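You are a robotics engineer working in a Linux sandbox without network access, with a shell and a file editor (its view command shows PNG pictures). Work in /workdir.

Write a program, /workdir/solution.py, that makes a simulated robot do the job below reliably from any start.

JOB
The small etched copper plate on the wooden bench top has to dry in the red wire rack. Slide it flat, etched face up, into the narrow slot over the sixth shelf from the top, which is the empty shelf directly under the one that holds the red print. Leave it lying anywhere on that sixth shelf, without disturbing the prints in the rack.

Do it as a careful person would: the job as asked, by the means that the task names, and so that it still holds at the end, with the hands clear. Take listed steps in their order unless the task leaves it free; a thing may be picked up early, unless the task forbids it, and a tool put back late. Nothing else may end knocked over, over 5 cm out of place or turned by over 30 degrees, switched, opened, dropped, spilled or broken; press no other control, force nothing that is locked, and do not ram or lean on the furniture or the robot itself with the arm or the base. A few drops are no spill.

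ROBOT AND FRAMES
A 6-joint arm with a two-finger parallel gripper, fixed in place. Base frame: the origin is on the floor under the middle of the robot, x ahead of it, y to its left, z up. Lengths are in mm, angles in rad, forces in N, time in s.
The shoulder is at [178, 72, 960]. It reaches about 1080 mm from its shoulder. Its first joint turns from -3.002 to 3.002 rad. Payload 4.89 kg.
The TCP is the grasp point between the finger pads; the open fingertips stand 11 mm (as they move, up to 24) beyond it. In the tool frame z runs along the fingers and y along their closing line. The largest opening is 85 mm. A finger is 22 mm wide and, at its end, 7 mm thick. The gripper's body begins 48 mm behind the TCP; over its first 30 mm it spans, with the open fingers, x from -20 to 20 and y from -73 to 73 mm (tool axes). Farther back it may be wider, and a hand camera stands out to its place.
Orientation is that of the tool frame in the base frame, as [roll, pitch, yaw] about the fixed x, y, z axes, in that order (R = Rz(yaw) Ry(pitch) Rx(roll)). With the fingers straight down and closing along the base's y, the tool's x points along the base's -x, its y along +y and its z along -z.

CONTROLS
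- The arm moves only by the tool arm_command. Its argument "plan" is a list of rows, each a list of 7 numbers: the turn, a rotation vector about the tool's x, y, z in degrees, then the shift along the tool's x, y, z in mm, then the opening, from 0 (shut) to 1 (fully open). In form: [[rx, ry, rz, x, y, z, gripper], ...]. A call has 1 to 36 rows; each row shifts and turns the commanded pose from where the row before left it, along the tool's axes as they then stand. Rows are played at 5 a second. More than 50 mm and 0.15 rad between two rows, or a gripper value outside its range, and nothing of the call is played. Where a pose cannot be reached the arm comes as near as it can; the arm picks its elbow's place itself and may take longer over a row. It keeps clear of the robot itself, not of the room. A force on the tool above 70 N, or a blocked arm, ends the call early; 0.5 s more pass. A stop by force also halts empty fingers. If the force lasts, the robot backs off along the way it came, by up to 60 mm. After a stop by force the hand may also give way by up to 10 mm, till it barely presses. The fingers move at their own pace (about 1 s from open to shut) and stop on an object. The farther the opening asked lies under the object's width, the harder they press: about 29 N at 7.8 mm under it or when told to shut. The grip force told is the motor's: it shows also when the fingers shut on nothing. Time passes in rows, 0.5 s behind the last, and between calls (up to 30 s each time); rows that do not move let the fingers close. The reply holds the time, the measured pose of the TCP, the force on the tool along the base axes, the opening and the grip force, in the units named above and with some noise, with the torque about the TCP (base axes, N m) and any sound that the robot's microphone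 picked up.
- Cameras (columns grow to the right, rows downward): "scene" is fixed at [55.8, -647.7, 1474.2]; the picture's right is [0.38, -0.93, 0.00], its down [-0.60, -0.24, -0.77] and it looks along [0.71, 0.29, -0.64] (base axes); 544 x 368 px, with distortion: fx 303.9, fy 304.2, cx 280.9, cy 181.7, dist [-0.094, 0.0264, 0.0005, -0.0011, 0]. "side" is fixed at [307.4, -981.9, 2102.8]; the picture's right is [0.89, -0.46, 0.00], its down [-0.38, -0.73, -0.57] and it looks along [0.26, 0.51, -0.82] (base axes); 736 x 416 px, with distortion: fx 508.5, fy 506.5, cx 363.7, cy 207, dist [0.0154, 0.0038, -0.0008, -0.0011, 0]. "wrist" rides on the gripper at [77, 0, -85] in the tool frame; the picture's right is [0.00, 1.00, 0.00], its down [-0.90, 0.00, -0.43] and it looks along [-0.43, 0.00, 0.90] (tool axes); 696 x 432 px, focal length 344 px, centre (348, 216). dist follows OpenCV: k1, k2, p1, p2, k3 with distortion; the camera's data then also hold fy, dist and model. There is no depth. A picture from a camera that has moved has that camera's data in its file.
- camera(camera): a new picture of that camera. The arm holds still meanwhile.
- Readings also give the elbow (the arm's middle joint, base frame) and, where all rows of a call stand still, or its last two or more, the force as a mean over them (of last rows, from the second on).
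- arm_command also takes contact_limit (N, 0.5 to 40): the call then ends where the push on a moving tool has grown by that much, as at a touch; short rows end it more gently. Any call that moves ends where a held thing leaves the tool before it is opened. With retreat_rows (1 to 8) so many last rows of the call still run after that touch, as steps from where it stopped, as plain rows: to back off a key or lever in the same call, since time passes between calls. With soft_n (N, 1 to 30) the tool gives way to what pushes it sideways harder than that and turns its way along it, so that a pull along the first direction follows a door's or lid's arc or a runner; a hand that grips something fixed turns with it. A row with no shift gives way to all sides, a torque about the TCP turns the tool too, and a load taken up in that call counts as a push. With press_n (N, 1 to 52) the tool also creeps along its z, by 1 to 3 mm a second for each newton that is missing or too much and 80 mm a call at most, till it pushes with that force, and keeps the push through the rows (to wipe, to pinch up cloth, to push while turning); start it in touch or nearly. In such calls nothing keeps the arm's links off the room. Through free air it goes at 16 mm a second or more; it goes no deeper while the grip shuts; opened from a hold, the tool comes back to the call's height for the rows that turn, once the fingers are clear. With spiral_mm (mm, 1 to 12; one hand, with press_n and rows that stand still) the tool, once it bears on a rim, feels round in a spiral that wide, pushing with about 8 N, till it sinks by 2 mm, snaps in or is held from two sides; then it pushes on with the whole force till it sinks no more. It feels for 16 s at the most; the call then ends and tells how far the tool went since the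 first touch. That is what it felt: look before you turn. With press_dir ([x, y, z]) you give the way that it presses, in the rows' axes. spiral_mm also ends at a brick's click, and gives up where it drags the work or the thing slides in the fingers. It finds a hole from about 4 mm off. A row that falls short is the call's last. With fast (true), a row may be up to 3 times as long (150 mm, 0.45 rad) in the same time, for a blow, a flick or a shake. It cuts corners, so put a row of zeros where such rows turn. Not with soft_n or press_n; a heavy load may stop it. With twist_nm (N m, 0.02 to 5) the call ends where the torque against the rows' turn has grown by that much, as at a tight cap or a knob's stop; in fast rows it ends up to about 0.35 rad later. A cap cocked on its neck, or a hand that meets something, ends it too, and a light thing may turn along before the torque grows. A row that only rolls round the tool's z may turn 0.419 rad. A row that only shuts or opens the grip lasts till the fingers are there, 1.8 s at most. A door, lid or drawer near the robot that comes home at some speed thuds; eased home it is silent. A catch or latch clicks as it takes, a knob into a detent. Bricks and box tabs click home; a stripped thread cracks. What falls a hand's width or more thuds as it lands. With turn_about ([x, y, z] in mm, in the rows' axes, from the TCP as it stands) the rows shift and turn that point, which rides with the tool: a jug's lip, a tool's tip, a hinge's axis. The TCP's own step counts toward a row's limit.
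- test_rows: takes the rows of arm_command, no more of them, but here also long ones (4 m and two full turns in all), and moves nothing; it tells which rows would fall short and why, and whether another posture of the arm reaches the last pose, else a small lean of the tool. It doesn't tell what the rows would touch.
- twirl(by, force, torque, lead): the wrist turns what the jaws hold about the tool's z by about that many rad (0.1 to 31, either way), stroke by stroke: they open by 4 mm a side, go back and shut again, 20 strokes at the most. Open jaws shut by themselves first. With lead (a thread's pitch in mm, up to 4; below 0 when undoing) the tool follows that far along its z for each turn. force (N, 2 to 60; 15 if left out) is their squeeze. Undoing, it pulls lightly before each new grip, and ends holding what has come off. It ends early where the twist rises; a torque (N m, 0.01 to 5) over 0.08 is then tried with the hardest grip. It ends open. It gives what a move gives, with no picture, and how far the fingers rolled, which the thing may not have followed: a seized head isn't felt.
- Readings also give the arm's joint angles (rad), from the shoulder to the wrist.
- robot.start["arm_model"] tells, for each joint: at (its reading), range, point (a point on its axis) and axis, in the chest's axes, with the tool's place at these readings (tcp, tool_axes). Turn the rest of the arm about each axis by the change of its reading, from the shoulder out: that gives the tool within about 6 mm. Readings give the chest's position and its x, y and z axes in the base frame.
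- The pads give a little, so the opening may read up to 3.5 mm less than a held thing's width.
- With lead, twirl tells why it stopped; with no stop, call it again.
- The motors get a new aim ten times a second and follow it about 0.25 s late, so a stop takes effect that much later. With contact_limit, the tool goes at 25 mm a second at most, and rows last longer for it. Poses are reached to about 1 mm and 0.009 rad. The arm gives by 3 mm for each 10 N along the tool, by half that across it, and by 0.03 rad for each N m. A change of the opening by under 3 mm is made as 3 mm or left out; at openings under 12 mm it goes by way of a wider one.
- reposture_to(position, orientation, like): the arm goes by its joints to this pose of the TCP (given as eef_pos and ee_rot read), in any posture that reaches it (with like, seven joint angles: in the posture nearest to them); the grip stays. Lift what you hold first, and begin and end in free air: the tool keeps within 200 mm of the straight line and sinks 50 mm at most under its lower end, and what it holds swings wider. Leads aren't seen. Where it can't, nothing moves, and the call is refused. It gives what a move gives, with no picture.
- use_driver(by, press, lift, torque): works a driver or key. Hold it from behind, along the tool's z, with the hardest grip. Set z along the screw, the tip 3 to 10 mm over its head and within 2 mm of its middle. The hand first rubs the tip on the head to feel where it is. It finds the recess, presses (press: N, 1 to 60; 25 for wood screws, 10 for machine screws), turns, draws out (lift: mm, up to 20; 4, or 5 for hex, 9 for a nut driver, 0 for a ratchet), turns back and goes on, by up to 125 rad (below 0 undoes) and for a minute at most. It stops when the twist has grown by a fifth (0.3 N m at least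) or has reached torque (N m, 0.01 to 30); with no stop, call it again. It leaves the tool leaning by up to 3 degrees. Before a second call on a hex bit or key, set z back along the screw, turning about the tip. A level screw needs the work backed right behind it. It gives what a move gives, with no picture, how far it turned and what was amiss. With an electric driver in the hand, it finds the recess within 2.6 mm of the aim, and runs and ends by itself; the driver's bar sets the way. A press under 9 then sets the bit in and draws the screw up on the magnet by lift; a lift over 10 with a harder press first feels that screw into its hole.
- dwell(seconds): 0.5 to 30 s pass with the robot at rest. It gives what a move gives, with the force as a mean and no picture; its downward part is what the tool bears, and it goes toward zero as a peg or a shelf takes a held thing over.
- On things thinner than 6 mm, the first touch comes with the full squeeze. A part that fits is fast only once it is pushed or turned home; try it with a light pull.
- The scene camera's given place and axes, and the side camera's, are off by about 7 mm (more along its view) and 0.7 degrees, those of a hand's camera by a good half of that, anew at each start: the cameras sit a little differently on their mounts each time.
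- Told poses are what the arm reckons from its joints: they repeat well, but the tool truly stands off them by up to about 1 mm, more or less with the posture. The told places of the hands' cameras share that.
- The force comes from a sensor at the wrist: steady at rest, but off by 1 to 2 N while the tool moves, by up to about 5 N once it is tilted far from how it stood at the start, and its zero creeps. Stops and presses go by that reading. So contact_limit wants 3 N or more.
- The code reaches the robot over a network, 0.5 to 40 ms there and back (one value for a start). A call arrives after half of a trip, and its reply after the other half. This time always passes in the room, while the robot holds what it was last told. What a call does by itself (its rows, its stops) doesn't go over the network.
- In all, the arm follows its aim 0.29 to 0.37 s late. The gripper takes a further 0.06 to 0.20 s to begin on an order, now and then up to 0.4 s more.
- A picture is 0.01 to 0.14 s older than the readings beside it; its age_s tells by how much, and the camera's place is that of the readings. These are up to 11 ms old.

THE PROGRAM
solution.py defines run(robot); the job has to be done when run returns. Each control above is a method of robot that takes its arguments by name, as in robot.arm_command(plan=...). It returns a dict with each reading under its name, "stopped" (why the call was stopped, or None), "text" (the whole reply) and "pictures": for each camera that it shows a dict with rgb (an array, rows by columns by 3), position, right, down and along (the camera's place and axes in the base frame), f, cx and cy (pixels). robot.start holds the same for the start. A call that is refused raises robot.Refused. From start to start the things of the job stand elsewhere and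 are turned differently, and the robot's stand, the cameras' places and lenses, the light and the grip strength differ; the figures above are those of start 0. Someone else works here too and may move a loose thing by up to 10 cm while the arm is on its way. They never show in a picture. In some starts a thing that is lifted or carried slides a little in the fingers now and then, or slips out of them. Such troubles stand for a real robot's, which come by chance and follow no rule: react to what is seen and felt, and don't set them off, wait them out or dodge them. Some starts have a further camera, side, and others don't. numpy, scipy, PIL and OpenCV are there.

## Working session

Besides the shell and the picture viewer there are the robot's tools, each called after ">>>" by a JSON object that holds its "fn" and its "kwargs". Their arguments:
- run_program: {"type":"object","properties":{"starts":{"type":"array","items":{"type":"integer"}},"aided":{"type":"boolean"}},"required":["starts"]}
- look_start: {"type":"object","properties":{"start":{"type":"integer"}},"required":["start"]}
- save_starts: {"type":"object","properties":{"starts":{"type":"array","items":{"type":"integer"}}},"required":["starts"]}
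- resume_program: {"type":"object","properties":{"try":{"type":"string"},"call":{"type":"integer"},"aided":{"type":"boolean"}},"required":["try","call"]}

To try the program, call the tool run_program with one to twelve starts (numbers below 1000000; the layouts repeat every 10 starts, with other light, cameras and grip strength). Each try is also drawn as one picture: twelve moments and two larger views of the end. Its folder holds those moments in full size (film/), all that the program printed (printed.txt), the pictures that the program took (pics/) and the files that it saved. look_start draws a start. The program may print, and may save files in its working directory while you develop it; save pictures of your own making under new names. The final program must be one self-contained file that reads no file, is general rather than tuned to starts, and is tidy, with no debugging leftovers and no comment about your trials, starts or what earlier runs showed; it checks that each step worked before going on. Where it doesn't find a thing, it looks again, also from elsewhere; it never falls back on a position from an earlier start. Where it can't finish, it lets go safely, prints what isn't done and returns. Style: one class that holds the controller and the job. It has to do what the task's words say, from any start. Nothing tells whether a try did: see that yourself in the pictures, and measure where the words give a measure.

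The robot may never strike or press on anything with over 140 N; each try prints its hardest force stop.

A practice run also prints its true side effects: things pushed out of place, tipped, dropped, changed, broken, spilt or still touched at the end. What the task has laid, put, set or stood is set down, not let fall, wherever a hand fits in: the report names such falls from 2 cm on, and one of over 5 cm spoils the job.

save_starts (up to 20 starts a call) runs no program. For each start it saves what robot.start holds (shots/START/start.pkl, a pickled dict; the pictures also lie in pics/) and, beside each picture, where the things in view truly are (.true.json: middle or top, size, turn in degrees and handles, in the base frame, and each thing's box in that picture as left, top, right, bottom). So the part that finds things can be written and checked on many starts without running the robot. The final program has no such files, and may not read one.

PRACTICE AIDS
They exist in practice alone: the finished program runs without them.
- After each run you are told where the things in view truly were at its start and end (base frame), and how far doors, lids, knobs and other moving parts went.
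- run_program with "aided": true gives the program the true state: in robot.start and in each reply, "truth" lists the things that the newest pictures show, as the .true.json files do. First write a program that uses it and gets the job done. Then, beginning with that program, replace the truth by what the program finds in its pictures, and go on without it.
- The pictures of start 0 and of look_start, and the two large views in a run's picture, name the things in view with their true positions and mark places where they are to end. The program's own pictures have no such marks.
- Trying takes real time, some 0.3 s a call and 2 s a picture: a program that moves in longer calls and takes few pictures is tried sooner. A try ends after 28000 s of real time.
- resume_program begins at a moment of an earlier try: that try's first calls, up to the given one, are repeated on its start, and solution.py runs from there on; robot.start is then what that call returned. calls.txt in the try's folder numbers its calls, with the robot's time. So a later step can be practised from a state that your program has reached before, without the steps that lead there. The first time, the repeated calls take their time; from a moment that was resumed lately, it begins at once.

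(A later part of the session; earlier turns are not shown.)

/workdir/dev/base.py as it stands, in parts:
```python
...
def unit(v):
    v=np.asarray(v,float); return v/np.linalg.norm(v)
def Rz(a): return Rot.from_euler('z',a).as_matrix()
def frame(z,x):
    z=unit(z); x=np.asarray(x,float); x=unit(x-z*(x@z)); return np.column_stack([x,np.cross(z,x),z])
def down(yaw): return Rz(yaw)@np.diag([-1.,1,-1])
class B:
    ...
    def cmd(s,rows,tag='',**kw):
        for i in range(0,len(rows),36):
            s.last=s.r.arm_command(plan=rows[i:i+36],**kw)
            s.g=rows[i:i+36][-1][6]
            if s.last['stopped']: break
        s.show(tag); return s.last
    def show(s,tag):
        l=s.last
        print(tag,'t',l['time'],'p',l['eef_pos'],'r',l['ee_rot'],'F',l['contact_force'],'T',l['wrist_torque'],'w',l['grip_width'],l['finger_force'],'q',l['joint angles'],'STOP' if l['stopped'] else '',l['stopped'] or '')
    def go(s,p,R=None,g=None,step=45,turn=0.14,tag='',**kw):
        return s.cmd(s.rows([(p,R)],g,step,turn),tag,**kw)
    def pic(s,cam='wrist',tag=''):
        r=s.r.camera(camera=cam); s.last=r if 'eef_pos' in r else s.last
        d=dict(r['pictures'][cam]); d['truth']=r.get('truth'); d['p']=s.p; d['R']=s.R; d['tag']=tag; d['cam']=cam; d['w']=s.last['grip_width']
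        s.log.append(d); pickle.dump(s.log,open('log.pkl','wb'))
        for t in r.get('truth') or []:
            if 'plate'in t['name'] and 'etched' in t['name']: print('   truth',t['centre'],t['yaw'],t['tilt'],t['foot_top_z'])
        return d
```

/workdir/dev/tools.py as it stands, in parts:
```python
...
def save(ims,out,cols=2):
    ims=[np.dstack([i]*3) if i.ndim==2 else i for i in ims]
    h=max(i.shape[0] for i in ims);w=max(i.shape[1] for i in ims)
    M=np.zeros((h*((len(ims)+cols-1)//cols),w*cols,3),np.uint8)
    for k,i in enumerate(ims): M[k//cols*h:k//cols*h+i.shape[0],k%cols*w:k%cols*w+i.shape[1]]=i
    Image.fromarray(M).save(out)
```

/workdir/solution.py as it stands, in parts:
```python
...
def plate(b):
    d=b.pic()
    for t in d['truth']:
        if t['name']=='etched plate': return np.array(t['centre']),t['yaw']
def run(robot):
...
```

View /workdir/pics/m.png

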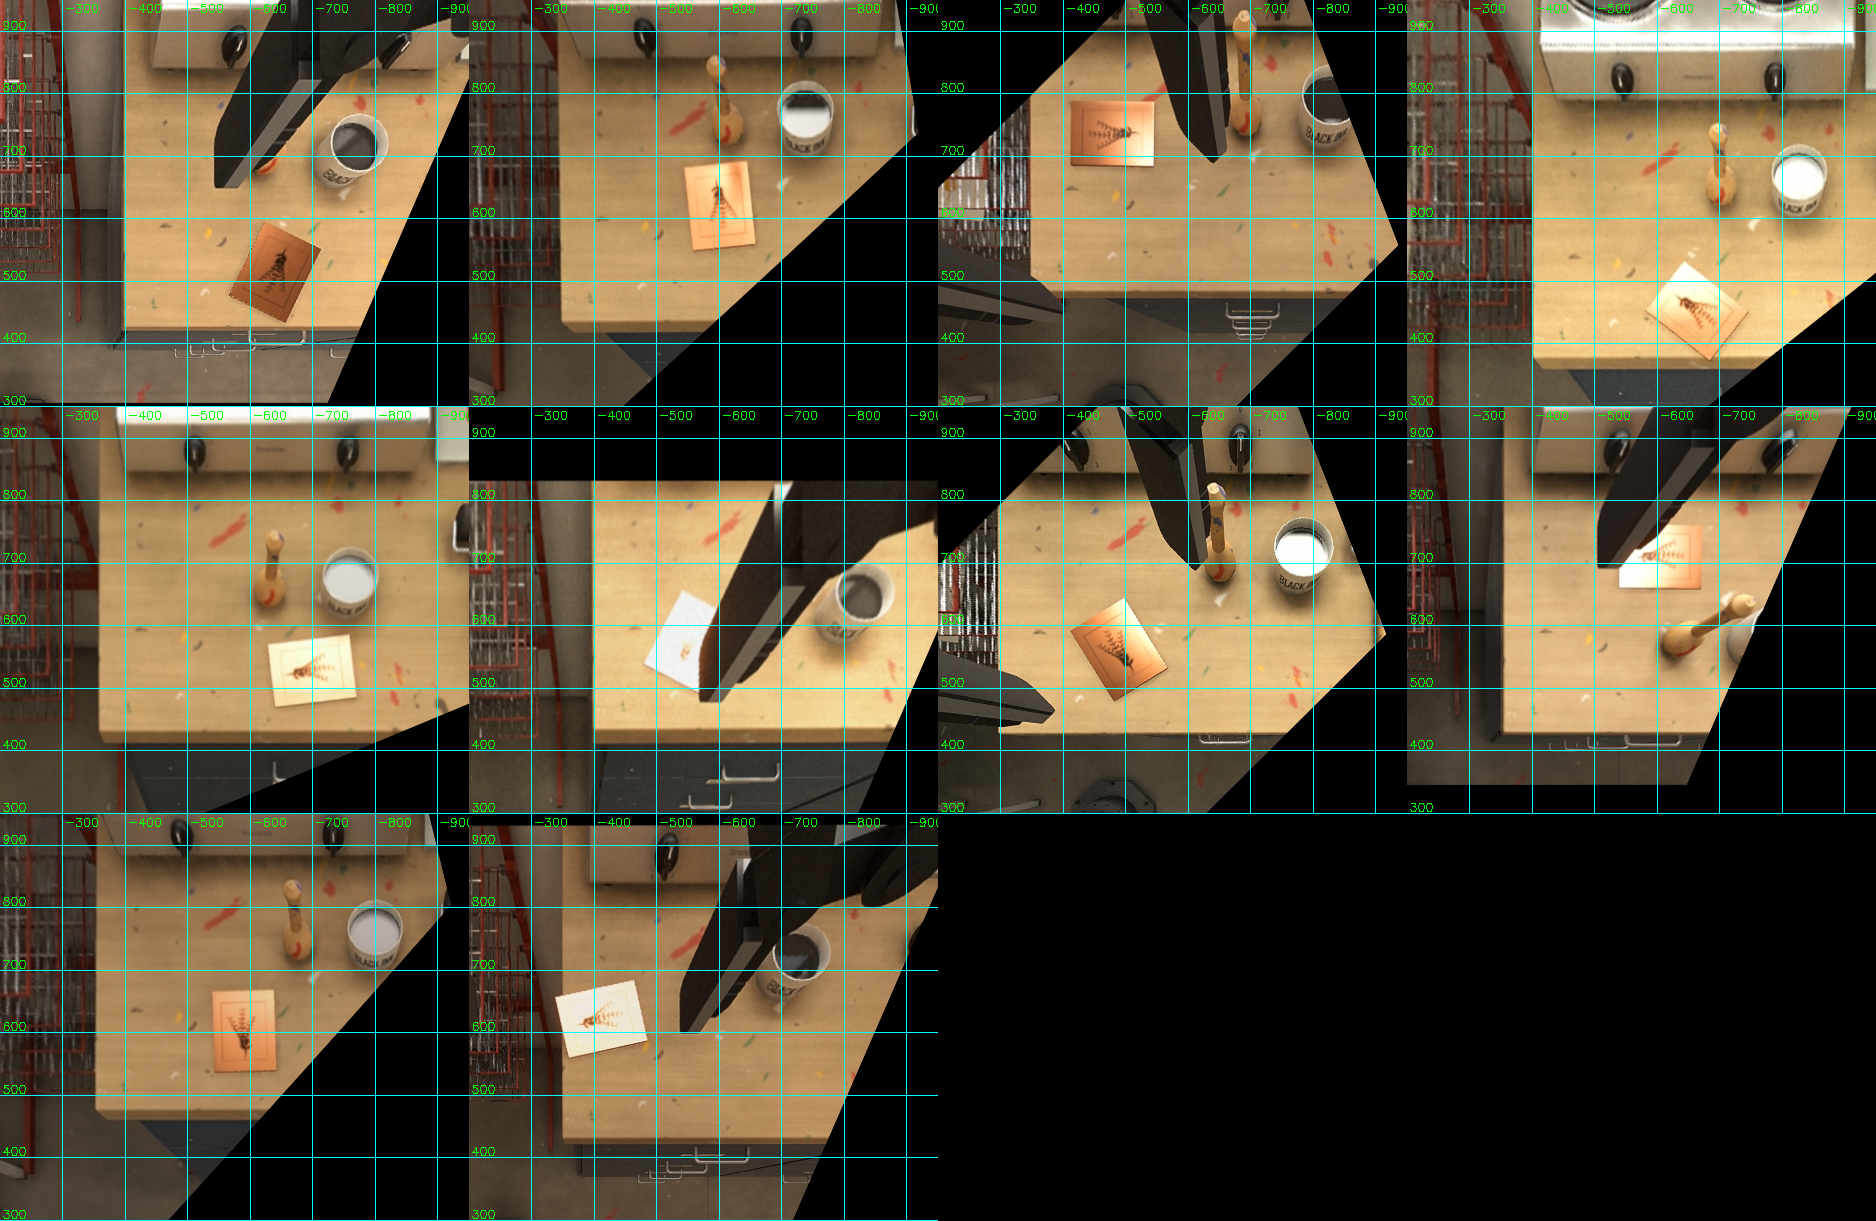

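```bash
cd /workdir/dev; cat > kin.py <<'E'
import numpy as np, pickle
from scipy.spatial.transform import Rotation as Rot
from base import *
d=pickle.load(open('../shots/0/start.pkl','rb')); M=d['arm_model']
J=[0,1,3,4,5,6]
at=np.array(M['at'])[J]; rng=np.array(M['range'])[J]; pt=np.array(M['point'])[J]+[0,0,960]; ax=np.array([unit(M['axis'][j]) for j in J])
tcp=np.array(M['tcp'])+[0,0,960]; TA=np.array(M['tool_axes']).T
def fk(q):
    R=np.eye(3);t=np.zeros(3);P=[];A=[]
    for i in range(6):
        P.append(R@pt[i]+t);A.append(R@ax[i])
        S=cv2.Rodrigues(ax[i]*(q[i]-at[i]))[0]
        t=R@(pt[i]-S@pt[i])+t;R=R@S
    return R@tcp+t,R@TA,np.array(P),np.array(A)
def ik(p,R,q,n=60):
    q=np.array(q,float)
    for _ in range(n):
        t,S,P,A=fk(q)
        e=np.r_[(p-t)/200,cv2.Rodrigues(R@S.T)[0].ravel()]
        if np.abs(e).max()<1e-4:return q
        Jm=np.vstack([np.cross(A,t-P).T/200,A.T])
        dq=Jm.T@np.linalg.solve(Jm@Jm.T+1e-4*np.eye(6),e)
        q+=dq*min(1,.3/np.abs(dq).max())
    return None
def side(h,pitch=0): 
    return frame([np.cos(h)*np.cos(pitch),np.sin(h)*np.cos(pitch),-np.sin(pitch)],[np.sin(h),-np.cos(h),0])
if __name__=='__main__':
  for name,yaw,cx,cy in [('A',0,430,-400),('A1',0,430,-350),('B',-45,480,-350),('B6',-45,430,-300),('C',45,380,-400),('x',0,380,-300),('y',45,380,-300)]:
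    T=Rz(np.radians(yaw)); print(name)
    for dy in (70,120,170,220,270):
        out=[]
        for h in (-10,-20,-30,-45):
            p=T@np.array([cx-30,cy-dy,881]); R=T@side(np.radians(h))
            q=ik(p,R,[-1.5+np.radians(yaw),.9,2.0,4.5,.6,1.5])
            out.append(None if q is None else q[[0,3,4]].round(2).tolist())
        print(' ',dy,out)
    for dy in (-150,0,150):
        out=[]
        for h in (-20,0,20):
            p=T@np.array([cx+240-90,cy+420+dy,985]); R=T@side(np.radians(h))
            q=ik(p,R,[-.5+np.radians(yaw),.5,2.3,4.5,1.2,1.5])
            out.append(None if q is None else q[[0,2,3,4,5]].round(2).tolist())
        print('  rack',dy,out)
E
python3 kin.py
```

```text
A
  70 [[-1.65, 4.59, 0.1], [-1.63, 4.68, 0.29], [-1.58, 4.76, 0.51], [-1.46, 4.85, 0.9]]
  120 [[-1.64, 4.47, 0.11], [-1.62, 4.56, 0.3], [-1.58, 4.64, 0.51], [-1.47, 4.72, 0.88]]
  170 [[-1.63, 4.35, 0.11], [-1.61, 4.44, 0.3], [-1.58, 4.52, 0.52], [-1.48, 4.6, 0.87]]
  220 [[-1.63, 4.23, 0.12], [-1.61, 4.32, 0.31], [-1.58, 4.4, 0.52], [-1.49, 4.49, 0.86]]
  270 [[-1.62, 4.11, 0.12], [-1.61, 4.2, 0.31], [-1.58, 4.29, 0.52], [-1.5, 4.38, 0.85]]
  rack -150 [[-0.63, 2.46, 4.76, 1.29, -1.57], [-0.89, 2.43, 4.73, 0.68, -1.57], [-1.01, 2.28, 4.59, 0.21, -1.57]]
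  rack 0 [[-0.11, 2.42, 4.72, 1.81, -1.57], [-0.43, 2.51, 4.82, 1.14, -1.57], [-0.68, 2.45, 4.75, 0.55, -1.57]]
  rack 150 [[0.36, 2.2, 4.53, 2.28, -1.57], [0.13, 2.38, 4.68, 1.7, -1.57], [-0.16, 2.43, 4.73, 1.06, -1.57]]
A1
  70 [[-1.66, 4.71, 0.09], [-1.64, 4.81, 0.28], [-1.58, 4.9, 0.51], [-1.44, 4.99, 0.92]]
  120 [[-1.65, 4.59, 0.1], [-1.63, 4.68, 0.29], [-1.58, 4.76, 0.51], [-1.46, 4.85, 0.9]]
  170 [[-1.64, 4.47, 0.11], [-1.62, 4.56, 0.3], [-1.58, 4.64, 0.51], [-1.47, 4.72, 0.88]]
  220 [[-1.63, 4.35, 0.11], [-1.61, 4.44, 0.3], [-1.58, 4.52, 0.52], [-1.48, 4.6, 0.87]]
  270 [[-1.63, 4.23, 0.12], [-1.61, 4.32, 0.31], [-1.58, 4.4, 0.52], [-1.49, 4.49, 0.86]]
  rack -150 [[-0.47, 2.47, 4.77, 1.45, -1.57], [-0.76, 2.48, 4.78, 0.81, -1.57], [-0.92, 2.35, 4.65, 0.3, -1.57]]
  rack 0 [[0.06, 2.36, 4.67, 1.98, -1.57], [-0.24, 2.49, 4.79, 1.33, -1.57], [-0.52, 2.47, 4.77, 0.7, -1.57]]
  rack 150 [[0.48, 2.1, 4.45, 2.4, -1.57], [0.28, 2.3, 4.6, 1.85, -1.57], [0.01, 2.38, 4.68, 1.23, -1.57]]
B
  70 [[-2.27, 4.55, 0.26], [-2.24, 4.64, 0.47], [-2.18, 4.7, 0.7], [-2.04, 4.76, 1.1]]
  120 [[-2.28, 4.44, 0.25], [-2.25, 4.52, 0.45], [-2.2, 4.59, 0.68], [-2.08, 4.65, 1.06]]
  170 [[-2.29, 4.33, 0.24], [-2.26, 4.41, 0.44], [-2.22, 4.48, 0.66], [-2.11, 4.54, 1.03]]
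  220 [[-2.29, 4.21, 0.24], [-2.27, 4.3, 0.43], [-2.23, 4.37, 0.65], [-2.14, 4.44, 1.01]]
  270 [[-2.3, 4.09, 0.23], [-2.28, 4.18, 0.43], [-2.24, 4.26, 0.64], [-2.16, 4.33, 0.99]]
  rack -150 [[-1.27, 2.27, 4.58, 1.43, -1.57], [-1.5, 2.26, 4.57, 0.86, -1.57], [-1.63, 2.12, 4.46, 0.37, -1.57]]
  rack 0 [[-0.85, 2.23, 4.55, 1.85, -1.57], [-1.1, 2.32, 4.62, 1.25, -1.57], [-1.31, 2.27, 4.58, 0.69, -1.57]]
  rack 150 [[-0.47, 2.03, 4.4, 2.24, -1.57], [-0.66, 2.2, 4.52, 1.69, -1.57], [-0.9, 2.24, 4.56, 1.11, -1.57]]
B6
  70 [[-2.4, 4.72, 0.13], [-2.37, 4.82, 0.34], [-2.31, 4.9, 0.57], [-2.15, 4.97, 0.99]]
  120 [[-2.39, 4.59, 0.14], [-2.37, 4.69, 0.34], [-2.32, 4.77, 0.56], [-2.18, 4.84, 0.96]]
  170 [[-2.39, 4.47, 0.14], [-2.37, 4.56, 0.34], [-2.32, 4.64, 0.56], [-2.21, 4.72, 0.93]]
  220 [[-2.38, 4.36, 0.15], [-2.36, 4.45, 0.34], [-2.32, 4.52, 0.55], [-2.23, 4.6, 0.92]]
  270 [[-2.38, 4.24, 0.15], [-2.36, 4.33, 0.34], [-2.33, 4.41, 0.55], [-2.24, 4.49, 0.9]]
  rack -150 [[-1.2, 2.42, 4.72, 1.51, -1.57], [-1.48, 2.44, 4.74, 0.87, -1.57], [-1.65, 2.32, 4.62, 0.36, -1.57]]
  rack 0 [[-0.7, 2.31, 4.62, 2.0, -1.57], [-0.98, 2.43, 4.73, 1.37, -1.57], [-1.25, 2.42, 4.72, 0.76, -1.57]]
  rack 150 [[-0.31, 2.05, 4.41, 2.39, -1.57], [-0.5, 2.24, 4.56, 1.86, -1.57], [-0.75, 2.33, 4.63, 1.26, -1.57]]
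C
  70 [None, [-0.95, 4.82, 0.19], [-0.91, 4.92, 0.4], [-0.78, 5.02, 0.79]]
  120 [[-0.94, 4.59, 0.02], [-0.92, 4.68, 0.21], [-0.89, 4.77, 0.42], [-0.78, 4.87, 0.79]]
  170 [[-0.92, 4.46, 0.04], [-0.91, 4.56, 0.23], [-0.88, 4.64, 0.43], [-0.78, 4.74, 0.79]]
  220 [[-0.91, 4.34, 0.05], [-0.9, 4.44, 0.24], [-0.87, 4.52, 0.44], [-0.78, 4.61, 0.79]]
  270 [[-0.9, 4.23, 0.06], [-0.89, 4.32, 0.25], [-0.86, 4.4, 0.45], [-0.78, 4.5, 0.79]]
  rack -150 [[0.23, 2.56, 4.88, 1.36, -1.57], [-0.1, 2.56, 4.88, 0.69, -1.57], [-0.24, 2.42, 4.72, 0.2, -1.57]]
  rack 0 [[0.83, 2.46, 4.76, 1.96, -1.57], [0.48, 2.58, 4.91, 1.26, -1.57], [0.17, 2.56, 4.88, 0.6, -1.57]]
  rack 150 [[1.29, 2.18, 4.51, 2.42, -1.57], [1.07, 2.38, 4.68, 1.86, -1.57], [0.77, 2.48, 4.78, 1.2, -1.57]]
x
  70 [[-1.83, 7.51, 0.08], [-1.83, 5.01, 0.09], [-1.8, 5.14, 0.3], [-1.65, 5.27, 0.71]]
  120 [[-1.79, 7.43, 0.05], [-1.79, 4.85, 0.13], [-1.76, 4.96, 0.34], [-1.63, 5.08, 0.72]]
  170 [[-1.77, 4.61, -0.02], [-1.76, 4.71, 0.16], [-1.73, 4.81, 0.37], [-1.62, 4.92, 0.73]]
  220 [None, [-1.74, 4.58, 0.18], [-1.71, 4.67, 0.39], [-1.61, 4.78, 0.74]]
  270 [[-1.73, 4.37, 0.02], [-1.72, 4.46, 0.2], [-1.69, 4.55, 0.4], [-1.61, 4.65, 0.75]]
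  rack -150 [[-0.36, 2.6, 4.93, 1.56, -1.57], [-0.75, 2.65, 5.01, 0.82, -1.57], [-0.96, 2.54, 4.86, 0.26, -1.57]]
  rack 0 [[0.26, 2.4, 4.7, 2.18, -1.57], [-0.06, 2.57, 4.89, 1.51, -1.57], [-0.43, 2.6, 4.94, 0.8, -1.57]]
  rack 150 [[0.65, 2.08, 4.43, 2.57, -1.57], [0.48, 2.3, 4.61, 2.05, -1.57], [0.2, 2.43, 4.73, 1.43, -1.57]]
y
  70 [[-1.02, 7.57, 0.06], [-1.02, 5.15, 0.12], [-0.97, 5.28, 0.34], [-0.77, 5.4, 0.8]]
  120 [[-0.98, 4.85, -0.02], [-0.97, 4.97, 0.16], [-0.93, 5.08, 0.38], [-0.77, 5.2, 0.8]]
  170 [None, [-0.95, 4.82, 0.19], [-0.91, 4.92, 0.4], [-0.78, 5.02, 0.79]]
  220 [[-0.94, 4.59, 0.02], [-0.92, 4.68, 0.21], [-0.89, 4.77, 0.42], [-0.78, 4.87, 0.79]]
  270 [[-0.92, 4.46, 0.04], [-0.91, 4.56, 0.23], [-0.88, 4.64, 0.43], [-0.78, 4.74, 0.79]]
  rack -150 [[0.63, 2.51, 4.82, 1.77, -1.57], [0.26, 2.6, 4.94, 1.04, -1.57], [0.0, 2.54, 4.85, 0.44, -1.57]]
  rack 0 [[1.16, 2.29, 4.6, 2.29, -1.57], [0.9, 2.47, 4.77, 1.68, -1.57], [0.57, 2.53, 4.84, 1.0, -1.57]]
  rack 150 [[1.49, 1.95, 4.34, 2.62, -1.57], [1.35, 2.17, 4.5, 2.13, -1.57], [1.11, 2.32, 4.62, 1.55, -1.57]]
```

```bash
cd /workdir; cat > dev/kin2.py <<'E'
class Kin:
    def __init__(s,start):
        M=start['arm_model']; J=[0,1,3,4,5,6]; s.J=J
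        s.at=np.array(M['at'])[J]; s.rng=np.array(M['range'])[J]; c=np.array(start['chest position'])
        s.pt=np.array(M['point'])[J]+c; s.ax=np.array([unit(M['axis'][j]) for j in J]); s.tcp=np.array(M['tcp'])+c; s.TA=np.array(M['tool_axes']).T
    def fk(s,q):
        R=np.eye(3);t=np.zeros(3);P=[];A=[]
        for i in range(6):
            P.append(R@s.pt[i]+t);A.append(R@s.ax[i])
            S=cv2.Rodrigues(s.ax[i]*(q[i]-s.at[i]))[0]
            t=R@(s.pt[i]-S@s.pt[i])+t;R=R@S
        return R@s.tcp+t,R@s.TA,np.array(P),np.array(A)
    def ik(s,p,R,q,n=80):
        q=np.array(q,float)
        for _ in range(n):
            t,S,P,A=s.fk(q)
            e=np.r_[(p-t)/200,Rot.from_matrix(R@S.T).as_rotvec()]
            if np.abs(e).max()<1e-4:return q
            Jm=np.vstack([np.cross(A,t-P).T/200,A.T])
            dq=Jm.T@np.linalg.solve(Jm@Jm.T+1e-4*np.eye(6),e)
            q+=dq*min(1,.3/np.abs(dq).max())
def side(h,pitch=0): 
    return frame([np.cos(h)*np.cos(pitch),np.sin(h)*np.cos(pitch),-np.sin(pitch)],[np.sin(h),-np.cos(h),0])
def jmove(b,k,q,tag='jmove'):
    p,R,_,_=k.fk(q)
    b.last=b.r.reposture_to(position=p.tolist(),orientation=Rot.from_matrix(R).as_euler('xyz').tolist(),like=np.insert(q,2,0).tolist()); b.show(tag)
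def plate(b,cam='wrist'):
    d=b.pic(cam)
    for t in d['truth']:
        if t['name']=='etched plate': return np.array(t['centre']),t['yaw']
E
cat > dev/e3.py <<'E'
def run(robot):
    b=B(robot); k=Kin(robot.start)
    ex,ey=430,-400; rx,ry=670,20
    b.go([540,-560,1000],down(0),g=0)
    c,yaw=plate(b)
    b.go([c[0],c[1],915],down(0)); b.cmd([[0]*6+[0]]*2); b.pic()
    b.go([c[0],c[1],880],None,step=4,contact_limit=4,tag='touch'); zt=b.p[2]-24
    b.cmd([[0,0,0,0,0,0,b.g]]*4,press_n=12,tag='press'); b.pic()
    b.go([ex+16,-540,b.p[2]],None,step=8,press_n=12,tag='drag'); b.pic()
    b.go(b.p+[0,0,80],None,tag='up'); c,yaw=plate(b)
    b.go(b.p+[0,0,200],None,g=1,tag='up'); b.pic()
    h=np.radians(-25); R=side(h); u=R[:,2]
    tip=np.array([c[0],c[1],zt-1])-u*((c[0]-ex+11*abs(np.sin(h)))/np.cos(h))
    q=k.ik(tip-u*(24+90)+[0,0,230],R,[-1.6,.3,1.8,.8,-.4,1.57]); print(q)
    jmove(b,k,q); b.pic(); b.pic('scene'); b.pic('side')
    b.go(tip-u*(24+90)+[0,0,60],R,g=.3,tag='pre'); b.pic()
    b.go(tip-u*(24+90),R,g=.3,tag='pre'); b.pic(); b.pic('scene'); b.pic('side')
    b.go(tip-u*(24+15),R,step=15,tag='near'); b.pic()
    b.go(tip-u*(24-10),R,step=2,contact_limit=4,tag='edge'); b.pic(); print('expected',tip-u*24)
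    b.go(b.p-u*3,R,tag='back')
    b.last=robot.dwell(seconds=0.5); b.show('dwell')
    b.cmd([[0]*6+[0]]*2,tag='shut'); b.last=robot.dwell(seconds=0.5); b.show('dwell'); b.pic()
    b.go(b.p+[0,0,20],R,step=5,tag='lift'); b.last=robot.dwell(seconds=0.5); b.show('dwell');b.pic(); b.pic('scene'); b.pic('side')
    R2=side(0)
    b.go([440,-400,1000],R,step=20,tag='carry')
    b.go([480,-50,1010],R2,step=20,turn=.05,tag='carry'); b.last=robot.dwell(seconds=0.5); b.show('dwell');b.pic(); b.pic('scene'); b.pic('side')
    b.go([rx-24-15,-50,1005],R2,step=10,tag='insert'); b.pic(); b.pic('scene'); b.pic('side')
E
cat dev/base.py dev/kin2.py dev/e3.py > solution.py
```

```text
(no output)
```

>>> {"fn": "run_program", "kwargs": {"starts": [5], "aided": true}}

```text
start 5: the program ran to its end; ended at 44 s after 48 calls; force stops 0; side effects: etched plate is still touched; picture: runs/005_start5/film.png
truly, at the start (base frame, mm): etched plate middle [566.0, -555.0, 881.0], turned -118.0 degrees
truly, at the end (base frame, mm): etched plate middle [684.0, -51.0, 1005.0], turned -94.0 degrees; drying rack sixth leaf top top [870.0, 20.0, 979.0], turned -90.0 degrees; mounted print middle [830.0, -56.0, 1065.0], turned -83.0 degrees; mounted print middle [830.0, 22.0, 1150.0], turned -87.0 degrees; mounted print middle [830.0, 71.0, 895.0], turned -96.0 degrees; drying rack sixth leaf middle [878.0, 20.0, 975.0], turned to -0.0 degrees (shut 0.0, open 40.0); drying rack fifth leaf middle [878.0, 20.0, 1060.0], turned to -0.0 degrees (shut 0.0, open 40.0); drying rack seventh leaf middle [878.0, 20.0, 890.0], turned to -0.0 degrees (shut 0.0, open 40.0); drying rack fourth leaf middle [878.0, 20.0, 1145.0], turned to -0.0 degrees (shut 0.0, open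 40.0); drying rack eighth leaf middle [878.0, 20.0, 805.0], turned to -0.0 degrees (shut 0.0, open 40.0); drying rack third leaf middle [878.0, 20.0, 1230.0], turned to -0.0 degrees (shut 0.0, open 40.0); mounted print middle [830.0, -46.0, 1320.0], turned -88.0 degrees; drying rack ninth leaf middle [878.0, 20.0, 720.0], turned to -0.0 degrees (shut 0.0, open 40.0); drying rack second leaf middle [878.0, 20.0, 1315.0], turned to -0.0 degrees (shut 0.0, open 40.0); mounted print middle [830.0, 54.0, 640.0], turned -96.0 degrees
truly, parts that move: left hot plate heat dial turns from 210 (shut) to 0 (open) degrees: 210 at the start, 210 to 210 on the way, 210 at the end; right hot plate heat dial turns from 210 (shut) to 0 (open) degrees: 210 at the start, 210 to 210 on the way, 210 at the end; print bench proofs drawer slides from 0 (shut) to 466 (open) mm: 0 at the start, 0 to 0 on the way, 0 at the end; drying rack sixth leaf turns from 0 (shut) to 40 (open) degrees: -0 at the start, -0 to -0 on the way, -0 at the end; drying rack fifth leaf turns from 0 (shut) to 40 (open) degrees: -0 at the start, -0 to -0 on the way, -0 at the end; drying rack seventh leaf turns from 0 (shut) to 40 (open) degrees: -0 at the start, -0 to -0 on the way, -0 at the end; drying rack fourth leaf turns from 0 (shut) to 40 (open) degrees: -0 at the start, -0 to -0 on the way, -0 at the end; drying rack eighth leaf turns from 0 (shut) to 40 (open) degrees: -0 at the start, -0 to -0 on the way, -0 at the end
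, 1.054, -0.417, 1.566] STOP stopped in row 11: the force on the tool changed by as much as was asked; the commanded pose now lies on the row's line, as far along as the tool got
   truth [450.0, -541.0, 881.0] -118.0 0 [880.0, 883.0]
expected [ 403.6  -519.36  881.2 ]
back t 26.2 p [401.9, -518.2, 881.5] r [-1.572, 0.007, -2.0] F [3.1, -3.2, 2.0] T [0.17, 0.32, 0.26] w 26.1 0.0 q [-1.6, 0.546, 0.0, 2.08, 1.051, -0.4, 1.573]  
dwell t 27.2 p [401.9, -518.3, 881.5] r [-1.572, 0.007, -2.0] F [2.6, -3.6, 2.2] T [0.19, 0.36, 0.35] w 26.1 0.0 q [-1.6, 0.546, 0.0, 2.08, 1.052, -0.4, 1.573]  
shut t 28.9 p [401.9, -518.2, 881.2] r [-1.574, 0.004, -2.0] F [2.9, -3.6, 2.1] T [0.12, 0.4, 0.33] w 3.3 24.9 q [-1.6, 0.548, 0.0, 2.079, 1.049, -0.4, 1.569]  
dwell t 29.9 p [401.9, -518.3, 881.2] r [-1.574, 0.004, -2.0] F [2.8, -3.3, 2.2] T [0.13, 0.42, 0.31] w 2.6 24.6 q [-1.6, 0.548, 0.0, 2.079, 1.049, -0.4, 1.567]  
   truth [450.0, -541.0, 882.0] -118.0 0 [880.0, 883.0]
lift t 31.4 p [401.6, -518.0, 900.9] r [-1.573, 0.002, -2.007] F [2.8, -3.3, -1.7] T [0.24, 0.45, 0.27] w 2.6 24.8 q [-1.599, 0.499, 0.0, 2.08, 1.004, -0.408, 1.567]  
dwell t 32.4 p [401.6, -518.0, 900.9] r [-1.573, 0.002, -2.007] F [2.3, -3.1, -2.0] T [0.22, 0.41, 0.27] w 2.6 24.0 q [-1.599, 0.499, 0.0, 2.08, 1.004, -0.408, 1.567]  
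   truth [450.0, -541.0, 901.0] -119.0 1 [899.0, 903.0]
   truth [450.0, -541.0, 901.0] -119.0 1 [899.0, 903.0]
   truth [450.0, -541.0, 901.0] -119.0 1 [899.0, 903.0]
carry t 34.7 p [440.4, -400.2, 999.9] r [-1.571, 0.004, -2.007] F [3.0, -3.1, -0.9] T [0.27, 0.54, 0.25] w 2.6 24.6 q [-1.482, 0.094, 0.0, 2.285, 0.81, -0.525, 1.574]  
carry t 39.0 p [480.0, -50.1, 1008.2] r [-1.567, -0.01, -1.568] F [2.0, -4.2, -0.7] T [0.02, 0.63, 0.59] w 2.6 24.8 q [-1.087, -0.457, 0.0, 2.667, 0.646, -0.48, 1.567]  
dwell t 40.0 p [480.1, -50.1, 1008.5] r [-1.567, -0.01, -1.568] F [2.1, -3.9, -0.4] T [0.02, 0.68, 0.56] w 2.6 24.5 q [-1.087, -0.457, 0.0, 2.667, 0.644, -0.48, 1.567]  
   truth [534.0, -50.0, 1009.0] -93.0 1 [1006.0, 1011.0]
   truth [534.0, -50.0, 1009.0] -93.0 1 [1006.0, 1011.0]
   truth [534.0, -50.0, 1009.0] -93.0 1 [1006.0, 1011.0]
insert t 43.9 p [630.4, -49.6, 1005.3] r [-1.575, 0.007, -1.576] F [1.9, -3.0, -1.2] T [0.02, 0.57, 0.42] w 2.6 25.0 q [-0.562, 0.065, 0.0, 2.295, 0.785, -1.014, 1.576]  
   truth [684.0, -51.0, 1005.0] -94.0 1 [1003.0, 1008.0]
   truth [684.0, -51.0, 1005.0] -94.0 1 [1003.0, 1008.0]
   truth [684.0, -51.0, 1005.0] -94.0 1 [1003.0, 1008.0]
```

```bash
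cd /workdir; head -40 runs/005_start5/printed.txt | cut -c1-210; cd dev; python3 -c "
from tools import *
L=pickle.load(open('../runs/005_start5/log.pkl','rb'))
print([(i,d['cam']) for i,d in enumerate(L)])
save([L[i]['rgb'] for i in (1,3,4,5,6,9,10,13,14,15,16,19)],'../pics/m.png',3)
save([L[i]['rgb'] for i in (7,8,11,12,22,23,24)],'../pics/m2.png',3)
"
```

```text
 t 2.7 p [540.0, -560.5, 1000.2] r [3.14, -0.001, -3.14] F [0.1, 0.6, -0.8] T [-0.13, 0.02, 0.0] w 0.0 23.2 q [-1.045, 0.6, 0.0, 1.143, 1.742, 1.571, -1.045]  
   truth [566.0, -555.0, 881.0] -118.0 0 [880.0, 883.0]
 t 3.8 p [565.9, -555.0, 915.0] r [3.14, -0.001, -3.14] F [0.1, 0.3, -0.1] T [-0.06, 0.0, 0.0] w 0.0 23.6 q [-1.011, 0.688, 0.0, 1.223, 1.909, 1.571, -1.012]  
 t 4.9 p [565.8, -555.0, 914.9] r [3.14, 0.0, -3.14] F [0.4, 0.3, -0.2] T [-0.06, 0.06, 0.0] w 0.0 23.7 q [-1.011, 0.688, 0.0, 1.225, 1.911, 1.571, -1.012]  
   truth [566.0, -555.0, 881.0] -118.0 0 [880.0, 883.0]
touch t 6.3 p [565.9, -555.0, 906.2] r [3.14, 0.0, -3.14] F [0.7, 0.4, 0.8] T [-0.09, 0.07, 0.02] w 0.0 18.9 q [-1.011, 0.695, 0.0, 1.236, 1.93, 1.571, -1.012] STOP stopped in row 5: the force on the tool chang
press t 7.8 p [565.9, -555.0, 906.1] r [-3.139, 0.002, -3.14] F [-0.6, 2.6, 11.9] T [-0.04, 0.14, 0.01] w 0.0 19.0 q [-1.011, 0.695, 0.0, 1.237, 1.934, 1.571, -1.012]  
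   truth [566.0, -555.0, 881.0] -118.0 0 [880.0, 883.0]
drag t 11.6 p [448.6, -541.4, 906.0] r [-3.136, 0.005, -3.14] F [6.0, -1.3, 12.3] T [-0.03, 0.07, 0.01] w 0.0 19.0 q [-1.152, 0.504, 0.0, 1.557, 2.066, 1.569, -1.154]  
   truth [450.0, -541.0, 881.0] -118.0 0 [880.0, 883.0]
up t 12.7 p [446.2, -540.0, 980.3] r [-3.135, 0.005, -3.14] F [0.0, -0.1, -0.8] T [0.01, 0.01, -0.02] w 0.0 23.6 q [-1.154, 0.429, 0.0, 1.466, 1.902, 1.569, -1.155]  
   truth [450.0, -541.0, 881.0] -118.0 0 [880.0, 883.0]
up t 14.4 p [446.4, -541.0, 1179.5] r [-3.136, -0.004, -3.14] F [-0.6, -0.1, -0.8] T [0.0, -0.07, 0.01] w 85.1 0.0 q [-1.152, 0.4, 0.0, 0.993, 1.395, 1.576, -1.154]  
   truth [450.0, -541.0, 881.0] -118.0 0 [880.0, 883.0]
[-1.82  0.01  2.02  0.46 -0.19  1.57]
jmove t 18.3 p [321.8, -481.3, 1111.4] r [-1.572, 0.0, -2.007] F [3.0, -3.4, 2.7] T [0.22, 0.41, 0.28] w 85.1 0.0 q [-1.819, 0.014, 0.0, 2.012, 0.445, -0.188, 1.559]  
   truth [450.0, -541.0, 881.0] -118.0 0 [880.0, 883.0]
   truth [450.0, -541.0, 881.0] -118.0 0 [880.0, 883.0]
   truth [450.0, -541.0, 881.0] -118.0 0 [880.0, 883.0]
pre t 19.9 p [322.8, -481.0, 941.5] r [-1.567, -0.003, -2.002] F [3.1, -3.2, 2.9] T [0.22, 0.44, 0.27] w 26.1 0.0 q [-1.817, 0.319, 0.0, 2.218, 0.986, -0.187, 1.587]  
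   truth [450.0, -541.0, 881.0] -118.0 0 [880.0, 883.0]
pre t 20.9 p [322.2, -481.4, 880.8] r [-1.569, 0.005, -2.012] F [3.4, -3.4, 3.1] T [0.25, 0.45, 0.26] w 26.1 0.0 q [-1.817, 0.475, 0.0, 2.244, 1.155, -0.195, 1.583]  
   truth [450.0, -541.0, 881.0] -118.0 0 [880.0, 883.0]
   truth [450.0, -541.0, 881.0] -118.0 0 [880.0, 883.0]
   truth [450.0, -541.0, 881.0] -118.0 0 [880.0, 883.0]
near t 22.7 p [389.4, -513.6, 881.1] r [-1.571, -0.004, -2.011] F [2.3, -2.7, 2.6] T [0.21, 0.41, 0.23] w 26.1 0.0 q [-1.628, 0.534, 0.0, 2.11, 1.075, -0.38, 1.569]  
   truth [450.0, -541.0, 881.0] -118.0 0 [880.0, 883.0]
edge t 25.3 p [404.5, -519.3, 881.6] r [-1.573, -0.004, -2.009] F [2.5, -2.9, 2.6] T [0.19, 0.43, 0.19] w 26.1 0.0 q [-1.592, 0.548, 0.0, 2.08, 1.054, -0.417, 1.566] STOP stopped in row 11: the force on the too
   truth [450.0, -541.0, 881.0] -118.0 0 [880.0, 883.0]
expected [ 403.6  -519.36  881.2 ]
back t 26.2 p [401.9, -518.2, 881.5] r [-1.572, 0.007, -2.0] F [3.1, -3.2, 2.0] T [0.17, 0.32, 0.26] w 26.1 0.0 q [-1.6, 0.546, 0.0, 2.08, 1.051, -0.4, 1.573]  
dwell t 27.2 p [401.9, -518.3, 881.5] r [-1.572, 0.007, -2.0] F [2.6, -3.6, 2.2] T [0.19, 0.36, 0.35] w 26.1 0.0 q [-1.6, 0.546, 0.0, 2.08, 1.052, -0.4, 1.573]  
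shut t 28.9 p [401.9, -518.2, 881.2] r [-1.574, 0.004, -2.0] F [2.9, -3.6, 2.1] T [0.12, 0.4, 0.33] w 3.3 24.9 q [-1.6, 0.548, 0.0, 2.079, 1.049, -0.4, 1.569]  
dwell t 29.9 p [401.9, -518.3, 881.2] r [-1.574, 0.004, -2.0] F [2.8, -3.3, 2.2] T [0.13, 0.42, 0.31] w 2.6 24.6 q [-1.6, 0.548, 0.0, 2.079, 1.049, -0.4, 1.567]  
   truth [450.0, -541.0, 882.0] -118.0 0 [880.0, 883.0]
lift t 31.4 p [401.6, -518.0, 900.9] r [-1.573, 0.002, -2.007] F [2.8, -3.3, -1.7] T [0.24, 0.45, 0.27] w 2.6 24.8 q [-1.599, 0.499, 0.0, 2.08, 1.004, -0.408, 1.567]  
dwell t 32.4 p [401.6, -518.0, 900.9] r [-1.573, 0.002, -2.007] F [2.3, -3.1, -2.0] T [0.22, 0.41, 0.27] w 2.6 24.0 q [-1.599, 0.499, 0.0, 2.08, 1.004, -0.408, 1.567]  
   truth [450.0, -541.0, 901.0] -119.0 1 [899.0, 903.0]
   truth [450.0, -541.0, 901.0] -119.0 1 [899.0, 903.0]
   truth [450.0, -541.0, 901.0] -119.0 1 [899.0, 903.0]
[(0, 'wrist'), (1, 'wrist'), (2, 'wrist'), (3, 'wrist'), (4, 'wrist'), (5, 'wrist'), (6, 'wrist'), (7, 'scene'), (8, 'side'), (9, 'wrist'), (10, 'wrist'), (11, 'scene'), (12, 'side'), (13, 'wrist'), (14, 'wrist'), (15, 'wrist'), (16, 'wrist'), (17, 'scene'), (18, 'side'), (19, 'wrist'), (20, 'scene'), (21, 'side'), (22, 'wrist'), (23, 'scene'), (24, 'side')]
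```

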